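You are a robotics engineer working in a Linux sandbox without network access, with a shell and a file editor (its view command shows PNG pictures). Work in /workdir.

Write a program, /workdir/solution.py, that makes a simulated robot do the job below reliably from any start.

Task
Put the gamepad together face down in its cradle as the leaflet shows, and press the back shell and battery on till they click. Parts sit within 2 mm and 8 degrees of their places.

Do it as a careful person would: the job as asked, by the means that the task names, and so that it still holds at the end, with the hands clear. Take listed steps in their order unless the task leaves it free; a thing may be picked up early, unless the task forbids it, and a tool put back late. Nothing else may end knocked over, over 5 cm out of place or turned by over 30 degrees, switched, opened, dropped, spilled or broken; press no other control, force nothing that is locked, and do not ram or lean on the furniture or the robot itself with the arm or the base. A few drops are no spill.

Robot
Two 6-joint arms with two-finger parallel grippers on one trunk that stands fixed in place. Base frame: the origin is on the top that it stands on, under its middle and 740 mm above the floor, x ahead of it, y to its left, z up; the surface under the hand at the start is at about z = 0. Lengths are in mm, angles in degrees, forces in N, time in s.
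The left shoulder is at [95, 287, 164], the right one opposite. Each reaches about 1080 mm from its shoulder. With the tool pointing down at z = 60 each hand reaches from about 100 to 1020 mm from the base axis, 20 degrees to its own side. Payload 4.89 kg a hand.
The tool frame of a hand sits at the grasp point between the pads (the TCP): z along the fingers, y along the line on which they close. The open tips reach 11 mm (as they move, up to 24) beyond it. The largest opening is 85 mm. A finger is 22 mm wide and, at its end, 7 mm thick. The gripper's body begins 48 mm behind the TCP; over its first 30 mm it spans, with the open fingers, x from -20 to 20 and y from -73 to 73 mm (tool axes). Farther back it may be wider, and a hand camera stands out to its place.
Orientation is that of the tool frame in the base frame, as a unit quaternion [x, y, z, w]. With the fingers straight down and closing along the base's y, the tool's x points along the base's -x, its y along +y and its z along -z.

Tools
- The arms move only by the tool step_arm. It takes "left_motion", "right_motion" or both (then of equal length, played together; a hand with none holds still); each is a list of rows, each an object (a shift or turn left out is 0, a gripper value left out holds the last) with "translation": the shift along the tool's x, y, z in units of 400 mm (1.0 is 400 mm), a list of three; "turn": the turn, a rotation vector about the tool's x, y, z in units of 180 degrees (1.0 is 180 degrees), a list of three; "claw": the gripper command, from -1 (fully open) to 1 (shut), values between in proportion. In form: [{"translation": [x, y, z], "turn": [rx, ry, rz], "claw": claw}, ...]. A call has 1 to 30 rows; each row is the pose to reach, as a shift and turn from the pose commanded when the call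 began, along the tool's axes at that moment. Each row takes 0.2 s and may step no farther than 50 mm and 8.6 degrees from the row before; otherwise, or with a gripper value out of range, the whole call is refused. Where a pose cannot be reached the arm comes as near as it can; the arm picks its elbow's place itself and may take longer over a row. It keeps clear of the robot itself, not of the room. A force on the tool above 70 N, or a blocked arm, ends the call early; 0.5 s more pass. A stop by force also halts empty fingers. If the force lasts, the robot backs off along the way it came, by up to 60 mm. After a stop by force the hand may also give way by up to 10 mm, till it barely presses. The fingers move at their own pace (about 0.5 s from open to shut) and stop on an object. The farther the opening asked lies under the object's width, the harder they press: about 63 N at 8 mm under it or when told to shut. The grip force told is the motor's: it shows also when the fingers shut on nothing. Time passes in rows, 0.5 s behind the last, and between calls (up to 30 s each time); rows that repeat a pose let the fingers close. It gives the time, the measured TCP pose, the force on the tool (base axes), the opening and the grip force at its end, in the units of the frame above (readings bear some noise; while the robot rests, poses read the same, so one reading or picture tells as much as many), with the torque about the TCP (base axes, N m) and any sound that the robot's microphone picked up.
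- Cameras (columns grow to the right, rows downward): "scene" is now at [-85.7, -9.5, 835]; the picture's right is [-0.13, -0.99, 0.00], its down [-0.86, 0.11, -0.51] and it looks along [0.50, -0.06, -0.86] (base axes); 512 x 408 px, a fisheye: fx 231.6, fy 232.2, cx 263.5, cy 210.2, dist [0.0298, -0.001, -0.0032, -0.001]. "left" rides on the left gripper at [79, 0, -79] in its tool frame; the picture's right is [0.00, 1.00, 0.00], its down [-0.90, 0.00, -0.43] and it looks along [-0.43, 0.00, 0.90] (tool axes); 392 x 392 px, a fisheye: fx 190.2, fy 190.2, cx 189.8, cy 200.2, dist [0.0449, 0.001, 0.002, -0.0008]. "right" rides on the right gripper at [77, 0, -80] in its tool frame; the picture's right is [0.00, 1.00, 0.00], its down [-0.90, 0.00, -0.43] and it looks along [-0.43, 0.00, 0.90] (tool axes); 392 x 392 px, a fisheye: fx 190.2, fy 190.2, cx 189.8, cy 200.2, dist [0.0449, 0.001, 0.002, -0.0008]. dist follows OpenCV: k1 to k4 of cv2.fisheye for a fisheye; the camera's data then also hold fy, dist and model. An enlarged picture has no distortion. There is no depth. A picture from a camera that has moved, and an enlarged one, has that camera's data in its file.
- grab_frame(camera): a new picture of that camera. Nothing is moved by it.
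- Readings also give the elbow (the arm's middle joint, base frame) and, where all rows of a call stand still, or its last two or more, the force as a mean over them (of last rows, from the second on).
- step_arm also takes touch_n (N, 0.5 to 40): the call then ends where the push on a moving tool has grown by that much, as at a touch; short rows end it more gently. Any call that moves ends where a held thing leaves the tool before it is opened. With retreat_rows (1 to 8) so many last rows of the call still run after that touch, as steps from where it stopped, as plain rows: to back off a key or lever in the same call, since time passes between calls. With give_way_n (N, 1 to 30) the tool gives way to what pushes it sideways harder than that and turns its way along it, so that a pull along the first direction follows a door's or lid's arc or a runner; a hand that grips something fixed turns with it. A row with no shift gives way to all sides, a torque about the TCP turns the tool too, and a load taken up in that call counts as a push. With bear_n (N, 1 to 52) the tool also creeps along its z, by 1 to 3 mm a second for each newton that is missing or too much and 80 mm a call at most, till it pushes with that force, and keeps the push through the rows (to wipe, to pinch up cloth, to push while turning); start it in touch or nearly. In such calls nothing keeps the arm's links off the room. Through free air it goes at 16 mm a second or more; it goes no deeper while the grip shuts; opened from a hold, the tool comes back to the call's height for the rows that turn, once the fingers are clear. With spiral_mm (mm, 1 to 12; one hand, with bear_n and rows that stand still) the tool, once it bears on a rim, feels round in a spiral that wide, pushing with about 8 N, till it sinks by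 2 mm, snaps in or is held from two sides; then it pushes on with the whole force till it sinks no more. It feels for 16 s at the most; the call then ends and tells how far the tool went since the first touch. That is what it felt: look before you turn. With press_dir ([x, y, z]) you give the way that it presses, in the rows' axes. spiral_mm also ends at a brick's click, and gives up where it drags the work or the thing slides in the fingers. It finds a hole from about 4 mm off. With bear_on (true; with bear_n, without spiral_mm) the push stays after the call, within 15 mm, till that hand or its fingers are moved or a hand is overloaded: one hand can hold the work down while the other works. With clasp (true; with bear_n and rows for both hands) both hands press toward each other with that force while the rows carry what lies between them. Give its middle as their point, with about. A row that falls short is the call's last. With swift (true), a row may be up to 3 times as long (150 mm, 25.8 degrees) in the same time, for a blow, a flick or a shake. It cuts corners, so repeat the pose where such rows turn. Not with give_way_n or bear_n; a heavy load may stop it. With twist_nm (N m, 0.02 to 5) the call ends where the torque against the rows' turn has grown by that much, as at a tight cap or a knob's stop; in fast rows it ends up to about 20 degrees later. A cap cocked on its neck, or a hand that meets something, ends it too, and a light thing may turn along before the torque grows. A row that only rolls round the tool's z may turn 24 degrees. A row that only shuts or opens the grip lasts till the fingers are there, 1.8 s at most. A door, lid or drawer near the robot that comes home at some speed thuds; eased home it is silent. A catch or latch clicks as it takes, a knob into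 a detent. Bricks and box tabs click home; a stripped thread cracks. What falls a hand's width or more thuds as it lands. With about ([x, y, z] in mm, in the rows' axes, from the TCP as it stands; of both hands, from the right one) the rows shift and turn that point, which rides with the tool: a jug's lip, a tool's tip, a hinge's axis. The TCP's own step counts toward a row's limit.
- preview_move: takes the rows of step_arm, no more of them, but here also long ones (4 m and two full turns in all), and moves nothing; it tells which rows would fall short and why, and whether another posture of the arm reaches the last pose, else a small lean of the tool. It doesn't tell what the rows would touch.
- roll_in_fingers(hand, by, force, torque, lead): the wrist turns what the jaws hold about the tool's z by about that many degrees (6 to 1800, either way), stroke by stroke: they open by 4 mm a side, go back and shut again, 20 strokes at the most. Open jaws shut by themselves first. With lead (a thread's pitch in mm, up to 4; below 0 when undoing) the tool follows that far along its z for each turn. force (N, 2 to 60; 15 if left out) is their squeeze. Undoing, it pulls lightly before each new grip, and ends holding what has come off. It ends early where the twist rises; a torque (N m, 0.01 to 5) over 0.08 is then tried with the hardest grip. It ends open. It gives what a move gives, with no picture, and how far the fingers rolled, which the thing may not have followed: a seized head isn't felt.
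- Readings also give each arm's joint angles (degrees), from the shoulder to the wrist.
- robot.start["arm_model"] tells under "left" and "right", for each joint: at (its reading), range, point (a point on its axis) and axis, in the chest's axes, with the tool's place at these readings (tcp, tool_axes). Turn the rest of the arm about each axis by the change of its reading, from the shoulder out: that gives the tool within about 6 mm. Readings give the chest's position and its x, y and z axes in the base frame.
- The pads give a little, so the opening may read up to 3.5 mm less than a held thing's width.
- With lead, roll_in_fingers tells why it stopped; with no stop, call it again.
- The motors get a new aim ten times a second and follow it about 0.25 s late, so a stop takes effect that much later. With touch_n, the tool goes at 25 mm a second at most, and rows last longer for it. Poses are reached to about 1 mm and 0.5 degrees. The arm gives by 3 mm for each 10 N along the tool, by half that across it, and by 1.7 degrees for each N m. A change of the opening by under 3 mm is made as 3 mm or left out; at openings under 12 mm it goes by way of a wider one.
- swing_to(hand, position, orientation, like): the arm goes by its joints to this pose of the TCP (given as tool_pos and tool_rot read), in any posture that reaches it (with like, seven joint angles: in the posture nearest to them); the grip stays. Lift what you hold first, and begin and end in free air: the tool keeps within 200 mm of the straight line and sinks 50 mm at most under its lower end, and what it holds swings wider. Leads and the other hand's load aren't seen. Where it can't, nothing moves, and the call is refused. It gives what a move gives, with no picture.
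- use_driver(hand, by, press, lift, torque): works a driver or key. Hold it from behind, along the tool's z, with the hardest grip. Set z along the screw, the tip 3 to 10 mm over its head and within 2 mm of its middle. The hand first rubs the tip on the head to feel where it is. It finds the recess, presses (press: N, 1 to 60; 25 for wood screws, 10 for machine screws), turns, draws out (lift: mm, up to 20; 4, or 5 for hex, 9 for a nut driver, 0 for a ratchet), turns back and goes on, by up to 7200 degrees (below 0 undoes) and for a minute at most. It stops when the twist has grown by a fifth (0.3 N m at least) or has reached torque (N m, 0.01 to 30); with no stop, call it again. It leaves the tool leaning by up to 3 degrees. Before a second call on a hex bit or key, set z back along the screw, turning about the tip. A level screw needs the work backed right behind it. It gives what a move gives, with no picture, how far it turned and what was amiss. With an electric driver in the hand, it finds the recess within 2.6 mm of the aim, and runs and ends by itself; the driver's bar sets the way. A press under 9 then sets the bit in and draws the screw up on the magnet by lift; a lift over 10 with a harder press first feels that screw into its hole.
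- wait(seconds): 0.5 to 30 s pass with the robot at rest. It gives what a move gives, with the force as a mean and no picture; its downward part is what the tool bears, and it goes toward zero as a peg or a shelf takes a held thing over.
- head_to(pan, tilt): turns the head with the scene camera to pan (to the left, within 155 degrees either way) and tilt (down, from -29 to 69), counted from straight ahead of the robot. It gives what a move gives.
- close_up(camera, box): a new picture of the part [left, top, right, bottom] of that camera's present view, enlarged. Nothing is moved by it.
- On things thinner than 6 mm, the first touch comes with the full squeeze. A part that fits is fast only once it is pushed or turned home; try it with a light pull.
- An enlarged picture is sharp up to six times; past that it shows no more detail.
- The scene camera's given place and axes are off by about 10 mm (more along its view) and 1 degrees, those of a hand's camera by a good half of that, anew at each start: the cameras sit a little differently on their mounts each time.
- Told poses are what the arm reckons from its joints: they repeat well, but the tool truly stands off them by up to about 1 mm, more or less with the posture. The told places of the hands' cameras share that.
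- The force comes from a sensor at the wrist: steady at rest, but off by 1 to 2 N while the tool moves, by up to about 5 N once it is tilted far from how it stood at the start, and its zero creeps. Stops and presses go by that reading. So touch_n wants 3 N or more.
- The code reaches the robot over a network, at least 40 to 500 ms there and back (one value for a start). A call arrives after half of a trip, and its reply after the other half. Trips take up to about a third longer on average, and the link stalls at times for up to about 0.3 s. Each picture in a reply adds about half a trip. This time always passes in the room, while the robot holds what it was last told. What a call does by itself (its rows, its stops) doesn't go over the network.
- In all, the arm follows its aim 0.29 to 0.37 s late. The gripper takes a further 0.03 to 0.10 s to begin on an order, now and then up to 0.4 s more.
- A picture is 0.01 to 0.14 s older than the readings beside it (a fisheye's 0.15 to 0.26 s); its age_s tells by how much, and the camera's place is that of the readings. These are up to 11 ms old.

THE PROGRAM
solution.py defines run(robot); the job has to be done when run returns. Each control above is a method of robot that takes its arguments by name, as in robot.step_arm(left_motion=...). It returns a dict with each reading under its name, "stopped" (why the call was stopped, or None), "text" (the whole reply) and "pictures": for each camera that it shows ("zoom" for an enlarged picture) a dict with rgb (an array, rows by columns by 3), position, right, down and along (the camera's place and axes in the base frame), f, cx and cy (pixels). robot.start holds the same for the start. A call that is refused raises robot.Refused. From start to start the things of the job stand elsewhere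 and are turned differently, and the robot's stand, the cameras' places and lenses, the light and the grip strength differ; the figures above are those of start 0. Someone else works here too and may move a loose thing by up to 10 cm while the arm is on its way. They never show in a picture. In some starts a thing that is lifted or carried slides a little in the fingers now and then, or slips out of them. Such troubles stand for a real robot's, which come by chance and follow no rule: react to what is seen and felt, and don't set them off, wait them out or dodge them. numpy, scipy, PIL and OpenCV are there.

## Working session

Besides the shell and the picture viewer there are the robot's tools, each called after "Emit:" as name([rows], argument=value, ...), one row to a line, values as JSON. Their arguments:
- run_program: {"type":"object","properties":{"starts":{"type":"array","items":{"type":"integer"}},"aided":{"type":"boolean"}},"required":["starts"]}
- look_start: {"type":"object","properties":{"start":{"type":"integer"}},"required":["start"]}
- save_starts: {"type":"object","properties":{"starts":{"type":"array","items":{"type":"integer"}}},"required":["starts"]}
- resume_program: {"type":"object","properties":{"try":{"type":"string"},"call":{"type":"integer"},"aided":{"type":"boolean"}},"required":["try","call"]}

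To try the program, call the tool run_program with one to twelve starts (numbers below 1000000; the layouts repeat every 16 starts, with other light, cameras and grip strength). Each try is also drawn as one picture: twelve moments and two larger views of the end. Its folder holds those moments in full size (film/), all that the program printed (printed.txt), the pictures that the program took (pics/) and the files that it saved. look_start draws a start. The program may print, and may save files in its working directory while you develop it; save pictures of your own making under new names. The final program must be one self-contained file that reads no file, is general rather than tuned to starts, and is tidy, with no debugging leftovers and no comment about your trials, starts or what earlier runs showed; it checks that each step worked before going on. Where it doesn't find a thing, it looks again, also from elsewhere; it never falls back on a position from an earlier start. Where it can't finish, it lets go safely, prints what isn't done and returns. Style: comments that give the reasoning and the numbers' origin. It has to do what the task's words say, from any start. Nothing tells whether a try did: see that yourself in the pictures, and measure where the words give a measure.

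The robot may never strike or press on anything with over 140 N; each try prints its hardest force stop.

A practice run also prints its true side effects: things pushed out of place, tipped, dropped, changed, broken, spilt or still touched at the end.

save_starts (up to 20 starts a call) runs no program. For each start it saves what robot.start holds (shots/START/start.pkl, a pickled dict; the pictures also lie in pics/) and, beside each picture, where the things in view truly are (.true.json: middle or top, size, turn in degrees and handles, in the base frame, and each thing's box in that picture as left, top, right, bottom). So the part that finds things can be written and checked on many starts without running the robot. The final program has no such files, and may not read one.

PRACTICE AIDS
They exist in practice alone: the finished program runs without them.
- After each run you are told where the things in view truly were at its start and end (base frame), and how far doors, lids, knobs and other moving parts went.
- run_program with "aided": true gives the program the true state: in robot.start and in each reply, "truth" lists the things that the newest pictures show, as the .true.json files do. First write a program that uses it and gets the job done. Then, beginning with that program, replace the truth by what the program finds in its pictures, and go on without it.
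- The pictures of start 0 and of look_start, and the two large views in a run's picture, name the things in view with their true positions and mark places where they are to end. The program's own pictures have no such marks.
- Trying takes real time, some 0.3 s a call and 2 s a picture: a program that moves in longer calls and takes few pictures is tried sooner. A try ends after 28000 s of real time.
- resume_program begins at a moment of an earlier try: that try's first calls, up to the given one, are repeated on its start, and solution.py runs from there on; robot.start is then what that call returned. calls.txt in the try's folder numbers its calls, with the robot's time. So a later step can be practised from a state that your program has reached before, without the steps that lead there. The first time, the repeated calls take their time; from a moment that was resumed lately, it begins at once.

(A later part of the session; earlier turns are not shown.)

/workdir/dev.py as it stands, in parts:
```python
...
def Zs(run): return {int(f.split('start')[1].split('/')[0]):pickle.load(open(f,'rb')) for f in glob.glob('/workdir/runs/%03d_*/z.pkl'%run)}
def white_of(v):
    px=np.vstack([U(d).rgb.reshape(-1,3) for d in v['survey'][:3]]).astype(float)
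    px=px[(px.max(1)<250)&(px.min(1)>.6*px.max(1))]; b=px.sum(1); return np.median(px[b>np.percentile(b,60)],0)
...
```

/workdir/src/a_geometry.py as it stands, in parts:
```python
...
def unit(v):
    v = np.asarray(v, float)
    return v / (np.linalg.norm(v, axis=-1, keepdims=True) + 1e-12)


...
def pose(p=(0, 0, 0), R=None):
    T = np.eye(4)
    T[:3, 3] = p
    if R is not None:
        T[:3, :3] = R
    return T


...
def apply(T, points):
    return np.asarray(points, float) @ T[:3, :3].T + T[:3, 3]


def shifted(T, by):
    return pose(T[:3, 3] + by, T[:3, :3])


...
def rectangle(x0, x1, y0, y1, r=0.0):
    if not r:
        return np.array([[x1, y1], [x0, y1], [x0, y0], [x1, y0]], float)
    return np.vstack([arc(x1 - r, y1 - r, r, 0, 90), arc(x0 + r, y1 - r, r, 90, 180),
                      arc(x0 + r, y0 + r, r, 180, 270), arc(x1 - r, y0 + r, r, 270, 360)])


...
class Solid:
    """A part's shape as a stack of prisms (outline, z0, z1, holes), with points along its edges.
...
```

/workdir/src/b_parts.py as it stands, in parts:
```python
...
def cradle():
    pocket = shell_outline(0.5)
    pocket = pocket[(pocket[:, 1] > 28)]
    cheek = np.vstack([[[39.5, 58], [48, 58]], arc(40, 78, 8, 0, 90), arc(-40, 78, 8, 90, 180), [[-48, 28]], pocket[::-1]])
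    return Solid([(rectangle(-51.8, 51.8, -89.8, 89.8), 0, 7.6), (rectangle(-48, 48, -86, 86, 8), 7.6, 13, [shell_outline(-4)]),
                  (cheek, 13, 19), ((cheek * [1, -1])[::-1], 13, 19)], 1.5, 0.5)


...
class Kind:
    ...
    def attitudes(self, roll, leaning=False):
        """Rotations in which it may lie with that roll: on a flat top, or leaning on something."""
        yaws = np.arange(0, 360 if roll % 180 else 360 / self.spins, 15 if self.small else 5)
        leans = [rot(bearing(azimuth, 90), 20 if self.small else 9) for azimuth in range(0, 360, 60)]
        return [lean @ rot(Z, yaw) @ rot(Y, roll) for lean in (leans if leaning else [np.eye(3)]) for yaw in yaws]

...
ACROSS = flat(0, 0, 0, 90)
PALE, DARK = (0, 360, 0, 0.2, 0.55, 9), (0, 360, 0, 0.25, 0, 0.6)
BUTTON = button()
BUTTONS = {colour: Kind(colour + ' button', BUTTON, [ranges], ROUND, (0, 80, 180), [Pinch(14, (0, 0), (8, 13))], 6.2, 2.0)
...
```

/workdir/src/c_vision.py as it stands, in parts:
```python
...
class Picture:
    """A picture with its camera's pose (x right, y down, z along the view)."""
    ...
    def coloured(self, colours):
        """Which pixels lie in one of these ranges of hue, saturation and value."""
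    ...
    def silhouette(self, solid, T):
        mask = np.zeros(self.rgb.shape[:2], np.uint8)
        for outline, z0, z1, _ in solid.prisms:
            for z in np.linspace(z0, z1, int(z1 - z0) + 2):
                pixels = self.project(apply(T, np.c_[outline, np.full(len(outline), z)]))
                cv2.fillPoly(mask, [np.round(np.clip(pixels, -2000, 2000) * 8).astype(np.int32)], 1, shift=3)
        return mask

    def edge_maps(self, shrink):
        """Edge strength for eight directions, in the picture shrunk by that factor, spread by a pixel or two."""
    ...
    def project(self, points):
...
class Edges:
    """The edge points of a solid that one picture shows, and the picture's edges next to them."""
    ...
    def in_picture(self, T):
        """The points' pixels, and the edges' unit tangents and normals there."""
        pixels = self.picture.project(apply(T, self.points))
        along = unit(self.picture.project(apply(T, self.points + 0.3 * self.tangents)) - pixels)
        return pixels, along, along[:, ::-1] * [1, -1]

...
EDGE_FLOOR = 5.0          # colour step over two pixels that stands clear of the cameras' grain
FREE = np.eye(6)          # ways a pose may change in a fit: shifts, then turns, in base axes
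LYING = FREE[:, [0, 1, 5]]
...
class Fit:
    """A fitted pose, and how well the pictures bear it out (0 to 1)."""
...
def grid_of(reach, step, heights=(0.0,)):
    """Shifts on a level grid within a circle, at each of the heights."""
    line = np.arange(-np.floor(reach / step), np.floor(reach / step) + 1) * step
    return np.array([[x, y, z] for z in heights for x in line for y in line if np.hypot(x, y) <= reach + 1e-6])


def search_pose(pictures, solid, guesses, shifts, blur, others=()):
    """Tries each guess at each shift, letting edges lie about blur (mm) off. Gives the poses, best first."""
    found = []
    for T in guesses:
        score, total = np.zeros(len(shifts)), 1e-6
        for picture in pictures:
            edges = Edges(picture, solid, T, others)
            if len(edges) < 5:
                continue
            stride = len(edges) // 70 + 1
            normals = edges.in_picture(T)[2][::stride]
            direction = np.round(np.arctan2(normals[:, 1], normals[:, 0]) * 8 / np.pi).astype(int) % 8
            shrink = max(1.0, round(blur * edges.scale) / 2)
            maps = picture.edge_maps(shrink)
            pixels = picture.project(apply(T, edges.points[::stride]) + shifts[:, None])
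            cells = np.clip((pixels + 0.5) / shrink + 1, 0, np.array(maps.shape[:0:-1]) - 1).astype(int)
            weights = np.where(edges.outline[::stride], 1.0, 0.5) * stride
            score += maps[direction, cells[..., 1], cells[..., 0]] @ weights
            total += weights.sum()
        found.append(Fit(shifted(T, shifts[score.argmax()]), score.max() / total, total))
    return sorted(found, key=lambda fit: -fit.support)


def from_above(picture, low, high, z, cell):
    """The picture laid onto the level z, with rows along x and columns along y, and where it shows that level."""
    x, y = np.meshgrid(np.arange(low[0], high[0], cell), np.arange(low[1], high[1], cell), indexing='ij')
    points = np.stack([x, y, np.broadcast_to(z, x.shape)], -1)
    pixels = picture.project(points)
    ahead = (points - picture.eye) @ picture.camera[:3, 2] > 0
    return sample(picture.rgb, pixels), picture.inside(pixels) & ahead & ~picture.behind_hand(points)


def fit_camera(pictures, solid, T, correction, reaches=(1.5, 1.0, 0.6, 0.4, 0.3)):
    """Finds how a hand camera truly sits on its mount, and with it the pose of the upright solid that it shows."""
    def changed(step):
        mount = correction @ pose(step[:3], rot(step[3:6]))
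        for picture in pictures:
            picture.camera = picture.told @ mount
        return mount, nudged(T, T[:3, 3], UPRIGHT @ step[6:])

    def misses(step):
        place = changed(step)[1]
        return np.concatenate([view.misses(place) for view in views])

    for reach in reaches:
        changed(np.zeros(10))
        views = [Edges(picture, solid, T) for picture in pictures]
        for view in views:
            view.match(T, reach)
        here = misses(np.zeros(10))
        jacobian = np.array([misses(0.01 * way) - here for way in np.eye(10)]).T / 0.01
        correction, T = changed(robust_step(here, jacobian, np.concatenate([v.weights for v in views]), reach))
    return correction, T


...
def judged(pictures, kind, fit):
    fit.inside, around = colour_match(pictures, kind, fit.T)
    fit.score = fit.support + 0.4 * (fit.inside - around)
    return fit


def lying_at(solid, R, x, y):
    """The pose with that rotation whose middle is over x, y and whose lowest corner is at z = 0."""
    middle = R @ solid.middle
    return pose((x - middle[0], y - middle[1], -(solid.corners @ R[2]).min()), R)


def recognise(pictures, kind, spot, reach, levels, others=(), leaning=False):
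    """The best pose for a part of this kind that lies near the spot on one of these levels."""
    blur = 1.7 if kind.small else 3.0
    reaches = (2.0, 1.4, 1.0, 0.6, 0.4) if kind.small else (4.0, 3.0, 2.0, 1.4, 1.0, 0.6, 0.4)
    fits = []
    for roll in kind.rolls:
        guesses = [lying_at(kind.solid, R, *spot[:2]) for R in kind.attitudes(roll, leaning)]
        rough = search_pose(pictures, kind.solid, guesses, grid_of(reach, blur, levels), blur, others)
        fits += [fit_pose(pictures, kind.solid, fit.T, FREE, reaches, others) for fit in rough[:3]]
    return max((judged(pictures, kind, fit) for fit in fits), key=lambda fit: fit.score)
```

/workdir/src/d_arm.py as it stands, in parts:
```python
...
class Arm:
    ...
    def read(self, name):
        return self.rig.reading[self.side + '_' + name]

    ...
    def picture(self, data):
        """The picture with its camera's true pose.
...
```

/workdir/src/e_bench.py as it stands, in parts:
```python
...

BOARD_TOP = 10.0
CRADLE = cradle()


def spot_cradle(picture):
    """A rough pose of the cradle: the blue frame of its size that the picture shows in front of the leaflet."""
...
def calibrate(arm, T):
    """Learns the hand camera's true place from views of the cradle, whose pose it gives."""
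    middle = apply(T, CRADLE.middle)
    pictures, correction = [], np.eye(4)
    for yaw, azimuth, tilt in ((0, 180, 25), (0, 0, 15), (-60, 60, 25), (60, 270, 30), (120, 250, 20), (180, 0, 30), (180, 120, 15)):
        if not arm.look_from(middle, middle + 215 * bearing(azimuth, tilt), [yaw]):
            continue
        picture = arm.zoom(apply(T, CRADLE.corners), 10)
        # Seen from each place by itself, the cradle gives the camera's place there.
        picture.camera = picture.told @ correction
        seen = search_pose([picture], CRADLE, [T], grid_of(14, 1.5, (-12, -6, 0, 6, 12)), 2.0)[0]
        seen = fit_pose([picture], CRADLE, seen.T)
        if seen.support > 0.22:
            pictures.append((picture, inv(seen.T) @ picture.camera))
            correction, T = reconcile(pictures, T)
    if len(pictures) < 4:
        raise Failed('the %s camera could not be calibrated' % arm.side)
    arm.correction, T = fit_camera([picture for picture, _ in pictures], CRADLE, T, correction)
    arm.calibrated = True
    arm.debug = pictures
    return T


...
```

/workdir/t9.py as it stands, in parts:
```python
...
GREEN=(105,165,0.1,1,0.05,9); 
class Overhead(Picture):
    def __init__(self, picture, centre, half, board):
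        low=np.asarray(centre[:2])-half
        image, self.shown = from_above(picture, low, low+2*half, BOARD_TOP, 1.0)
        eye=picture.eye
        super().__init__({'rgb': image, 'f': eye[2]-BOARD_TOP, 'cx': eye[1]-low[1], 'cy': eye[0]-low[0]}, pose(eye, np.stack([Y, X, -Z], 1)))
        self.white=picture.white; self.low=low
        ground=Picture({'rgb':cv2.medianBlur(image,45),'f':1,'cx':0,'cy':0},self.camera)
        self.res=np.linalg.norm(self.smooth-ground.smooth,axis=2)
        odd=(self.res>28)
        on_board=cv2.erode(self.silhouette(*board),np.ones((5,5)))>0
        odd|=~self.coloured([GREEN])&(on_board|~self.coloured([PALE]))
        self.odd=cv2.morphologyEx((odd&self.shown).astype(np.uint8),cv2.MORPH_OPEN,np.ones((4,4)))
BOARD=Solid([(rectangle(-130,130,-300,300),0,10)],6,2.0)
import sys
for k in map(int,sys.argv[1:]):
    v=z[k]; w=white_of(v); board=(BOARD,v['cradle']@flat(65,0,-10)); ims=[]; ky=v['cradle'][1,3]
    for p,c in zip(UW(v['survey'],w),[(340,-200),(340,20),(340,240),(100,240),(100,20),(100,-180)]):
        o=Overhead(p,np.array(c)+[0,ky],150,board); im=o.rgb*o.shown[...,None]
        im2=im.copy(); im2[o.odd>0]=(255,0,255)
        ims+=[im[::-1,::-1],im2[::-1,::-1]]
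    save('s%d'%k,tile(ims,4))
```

View /workdir/v/a.png

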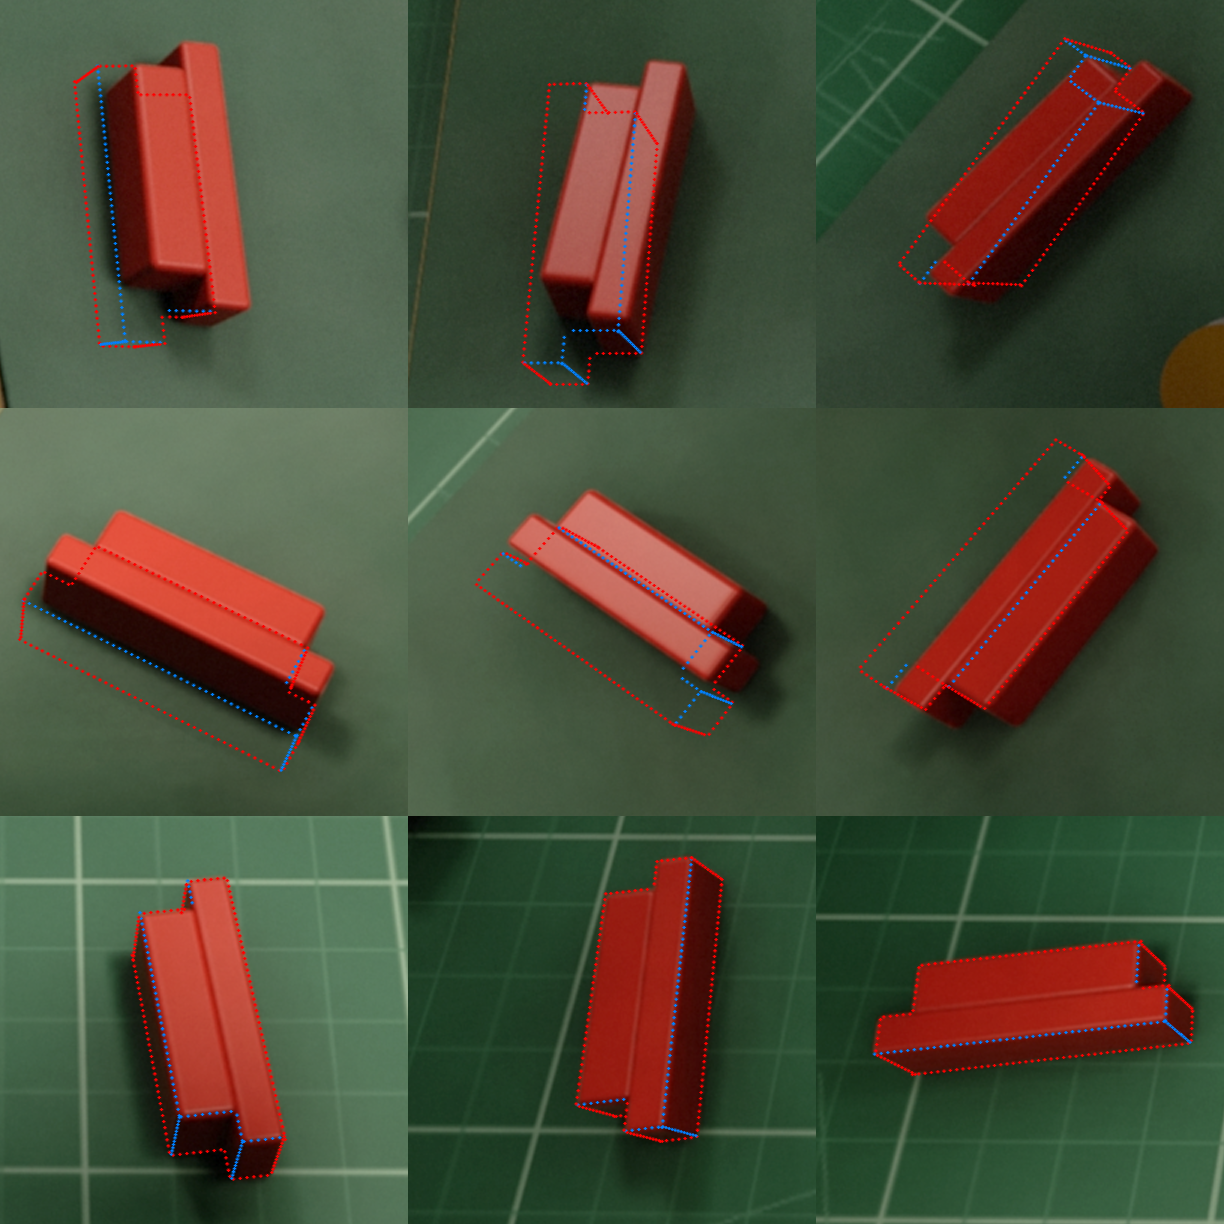

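```bash
cd /workdir && python3 - <<'EOF'
s=open('/workdir/src/c_vision.py').read()
s=s.replace('''def lying_at(solid, R, x, y):
    """The pose with that rotation whose middle is over x, y and whose lowest corner is at z = 0."""
    middle = R @ solid.middle
    return pose((x - middle[0], y - middle[1], -(solid.corners @ R[2]).min()), R)
''','''def lying_at(solid, R, spot, level):
    """The pose with that rotation whose middle is over the spot and whose lowest corner is on that level."""
    middle = R @ solid.middle
    return pose((spot[0] - middle[0], spot[1] - middle[1], level - (solid.corners @ R[2]).min()), R)
''')
s=s.replace('''        guesses = [lying_at(kind.solid, R, *spot[:2]) for R in kind.attitudes(roll, leaning)]
        rough = search_pose(pictures, kind.solid, guesses, grid_of(reach, blur, levels), blur, others)
''','''        # What shows of the part is worked out on the highest level, where the ground hides nothing.
        guesses = [lying_at(kind.solid, R, spot, max(levels)) for R in kind.attitudes(roll, leaning)]
        rough = search_pose(pictures, kind.solid, guesses, grid_of(reach, blur, np.array(levels) - max(levels)), blur)
''')
s=s.replace('''def fit_camera(''','''class Overhead(Picture):
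    """A picture redrawn as from straight above, a pixel to the millimetre on the kit board's level."""

    def __init__(self, picture, centre, half, board):
        self.source, self.low = picture, np.asarray(centre[:2]) - half
        image, self.shown = from_above(picture, self.low, self.low + 2 * half, BOARD_TOP, 1.0)
        eye = picture.eye
        super().__init__({'rgb': image, 'f': eye[2] - BOARD_TOP, 'cx': eye[1] - self.low[1], 'cy': eye[0] - self.low[0]},
                         pose(eye, np.stack([Y, X, -Z], 1)))
        self.white = picture.white
        # The ground is the green board, the green mat or the pale table.
        on_board = cv2.erode(self.silhouette(BOARD, board), np.ones((5, 5))) > 0
        self.foreign = self.solid_patches(~self.coloured([GREEN]) & (on_board | ~self.coloured([PALE])))
        # A part of the ground's own colour still stands out by its shading.
        ground = Picture({'rgb': cv2.medianBlur(image, 45), 'f': 1, 'cx': 0, 'cy': 0}, self.camera)
        self.odd = self.foreign | self.solid_patches(np.linalg.norm(self.smooth - ground.smooth, axis=2) > 28)

    def solid_patches(self, mask):
        """The mask without what is as thin as the mat's lines."""
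        return cv2.morphologyEx((mask & self.shown).astype(np.uint8), cv2.MORPH_OPEN, np.ones((3, 3))) > 0

    def without(self, mask, things):
        for solid, T in things:
            mask = mask & (cv2.dilate(self.silhouette(solid, T), np.ones((5, 5))) == 0)
        return mask

    def spots(self, kind, known):
        """The middles of patches that stand out and have this kind's colour, apart from the known things."""
        mask = self.solid_patches(self.without(self.coloured(kind.colours) & self.odd, known))
        size = int(0.9 * np.sqrt(np.prod((kind.solid.high - kind.solid.low)[:2]))) | 1
        share = cv2.GaussianBlur(mask.astype(np.float32), (0, 0), size / 3.5)
        peaks = np.argwhere((share == cv2.dilate(share, np.ones((size, size)))) & (share > 0.2))
        return self.low + np.array(spread(peaks, size)).reshape(-1, 2)


def spread(items, apart, place=lambda item: item):
    """The items in their order, without those that lie near an earlier one."""
    kept = []
    for item in items:
        if all(np.linalg.norm(place(item) - place(other)) > apart for other in kept):
            kept.append(item)
    return kept


def fit_camera(''')
open('/workdir/src/c_vision.py','w').write(s)
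s=open('/workdir/src/b_parts.py').read()
s=s.replace('''PALE, DARK = (0, 360, 0, 0.2, 0.55, 9), (0, 360, 0, 0.25, 0, 0.6)
''','''PALE, DARK, GREEN = (0, 360, 0, 0.2, 0.55, 9), (0, 360, 0, 0.25, 0, 0.6), (105, 165, 0.1, 1, 0.05, 9)
BOARD_TOP = 10.0
BOARD = Solid([(rectangle(-130, 130, -300, 300), 0, BOARD_TOP)], 10.0, 2.0)
CRADLE = cradle()
''')
open('/workdir/src/b_parts.py','w').write(s)
s=open('/workdir/src/e_bench.py').read()
s=s.replace('''BOARD_TOP = 10.0
CRADLE = cradle()


''','')
s=s.replace("    arm.debug = pictures\n    return T\n","    arm.white = table_white([picture for picture, _ in pictures])\n    return T\n") if False else s
open('/workdir/src/e_bench.py','w').write(s)
EOF
sed -i '/^BOARD=/d; s/for r in (BUTTONS.*/for r in ():/' t5.py
export OMP_NUM_THREADS=1 OPENBLAS_NUM_THREADS=1; python3 t5.py 0 > o1.txt & python3 t5.py 1 > o2.txt; wait; cat o1.txt o2.txt | grep -o '[a-z]* [0-9./]* BAD[^;]*'; cat o1.txt o2.txt | grep -o 'sho [0-9./]*' | tr '\n' ' '; cut -c1-8 o1.txt; python3 -c "
from dev import *
z=Zs(9)
for k,v in z.items(): print(k,white_of(v))"
```

```text
sho 0.30/0.87/0.63 BAD e1.5 t78/0
sho 0.50/0.90/0.86 sho 0.48/0.77/0.79 sho 0.44/0.81/0.76 sho 0.57/0.88/0.92 sho 0.45/0.82/0.78 sho 0.59/0.84/0.93 sho 0.52/0.86/0.86 sho 0.54/0.89/0.89 sho 0.50/0.83/0.82 sho 0.47/0.90/0.83 sho 0.51/0.72/0.80 sho 0.57/0.87/0.92 sho 0.49/0.87/0.84 sho 0.30/0.87/0.63 sho 0.39/0.80/0.71 sho 0.64/0.91/1.01 sho 0.44/0.89/0.80 sho 0.52/0.85/0.86 0 12s  c
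3 14s  c
5 13s  c
11 22s  
15 21s  
1 [212. 215. 208.]
0 [177. 171. 156.]
5 [201. 198. 186.]
15 [189. 174. 156.]
11 [220. 199. 171.]
4 [208. 196. 177.]
6 [213. 197. 177.]
12 [188. 188. 177.]
```

```bash
cd /workdir && python3 - <<'EOF'
s=open('/workdir/src/c_vision.py').read()
a=s.index('def search_pose'); b=s.index('def from_above')
s=s[:a]+'''def search_pose(pictures, solid, guesses, shifts, blur, others=(), colours=()):
    """Tries each guess at each shift, letting edges lie about blur (mm) off. Gives the poses, best first."""
    tints = [np.pad(picture.coloured(colours), 1) if colours else None for picture in pictures]
    found = []
    for T in guesses:
        score, total = np.zeros(len(shifts)), 1e-6
        for picture, tint in zip(pictures, tints):
            edges = Edges(picture, solid, T, others)
            if len(edges) < 5:
                continue
            stride = len(edges) // 70 + 1
            normals = edges.in_picture(T)[2][::stride]
            direction = np.round(np.arctan2(normals[:, 1], normals[:, 0]) * 8 / np.pi).astype(int) % 8
            shrink = max(1.0, round(blur * edges.scale) / 2)
            maps = picture.edge_maps(shrink)
            pixels = picture.project(apply(T, edges.points[::stride]) + shifts[:, None])
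            cells = np.clip((pixels + 0.5) / shrink + 1, 0, np.array(maps.shape[:0:-1]) - 1).astype(int)
            weights = np.where(edges.outline[::stride], 1.0, 0.5) * stride
            score += maps[direction, cells[..., 1], cells[..., 0]] @ weights
            total += weights.sum()
            if colours:
                # The mat's lines are edges too, so the colour just inside the part's edges counts as well.
                k = edges.index[::2 * stride]
                inner = solid.points[k] - 1.5 * unit(solid.face_a[k] + solid.face_b[k])
                pixels = picture.project(apply(T, inner) + shifts[:, None])
                cells = np.clip(pixels + 1.5, 0, np.array(tint.shape[::-1]) - 1).astype(int)
                score += COLOUR_WEIGHT * weights.sum() * tint[cells[..., 1], cells[..., 0]].mean(1)
        found.append(Fit(shifted(T, shifts[score.argmax()]), score.max() / total, total))
    return sorted(found, key=lambda fit: -fit.support)


'''+s[b:]
s=s.replace("FREE = np.eye(6) ","COLOUR_WEIGHT = 0.4       # how much the right colour counts beside the right edges\nFREE = np.eye(6) ")
s=s.replace("fit.support + 0.4 * (fit.inside - around)","fit.support + COLOUR_WEIGHT * (fit.inside - around)")
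s=s.replace('''        rough = search_pose(pictures, kind.solid, guesses, grid_of(reach, blur, np.array(levels) - max(levels)), blur)
''','''        shifts = grid_of(reach, blur, np.array(levels) - max(levels))
        rough = search_pose(pictures, kind.solid, guesses, shifts, blur, colours=kind.colours)
''')
open('/workdir/src/c_vision.py','w').write(s)
s=open('/workdir/src/b_parts.py').read()
s=s.replace("15 if self.small else 5)","12 if self.small else 5)")
open('/workdir/src/b_parts.py','w').write(s)
EOF
export OMP_NUM_THREADS=1 OPENBLAS_NUM_THREADS=1; python3 t5.py 0 > o1.txt & python3 t5.py 1 > o2.txt; wait; cat o1.txt o2.txt | grep -o '[a-z]* [0-9./]* BAD[^;]*'; cut -c1-8 o1.txt
```

```text
sho 0.39/0.80/0.71 BAD e0.8 t4/0
0 17s  c
3 19s  c
5 18s  c
11 29s  
15 30s  
```

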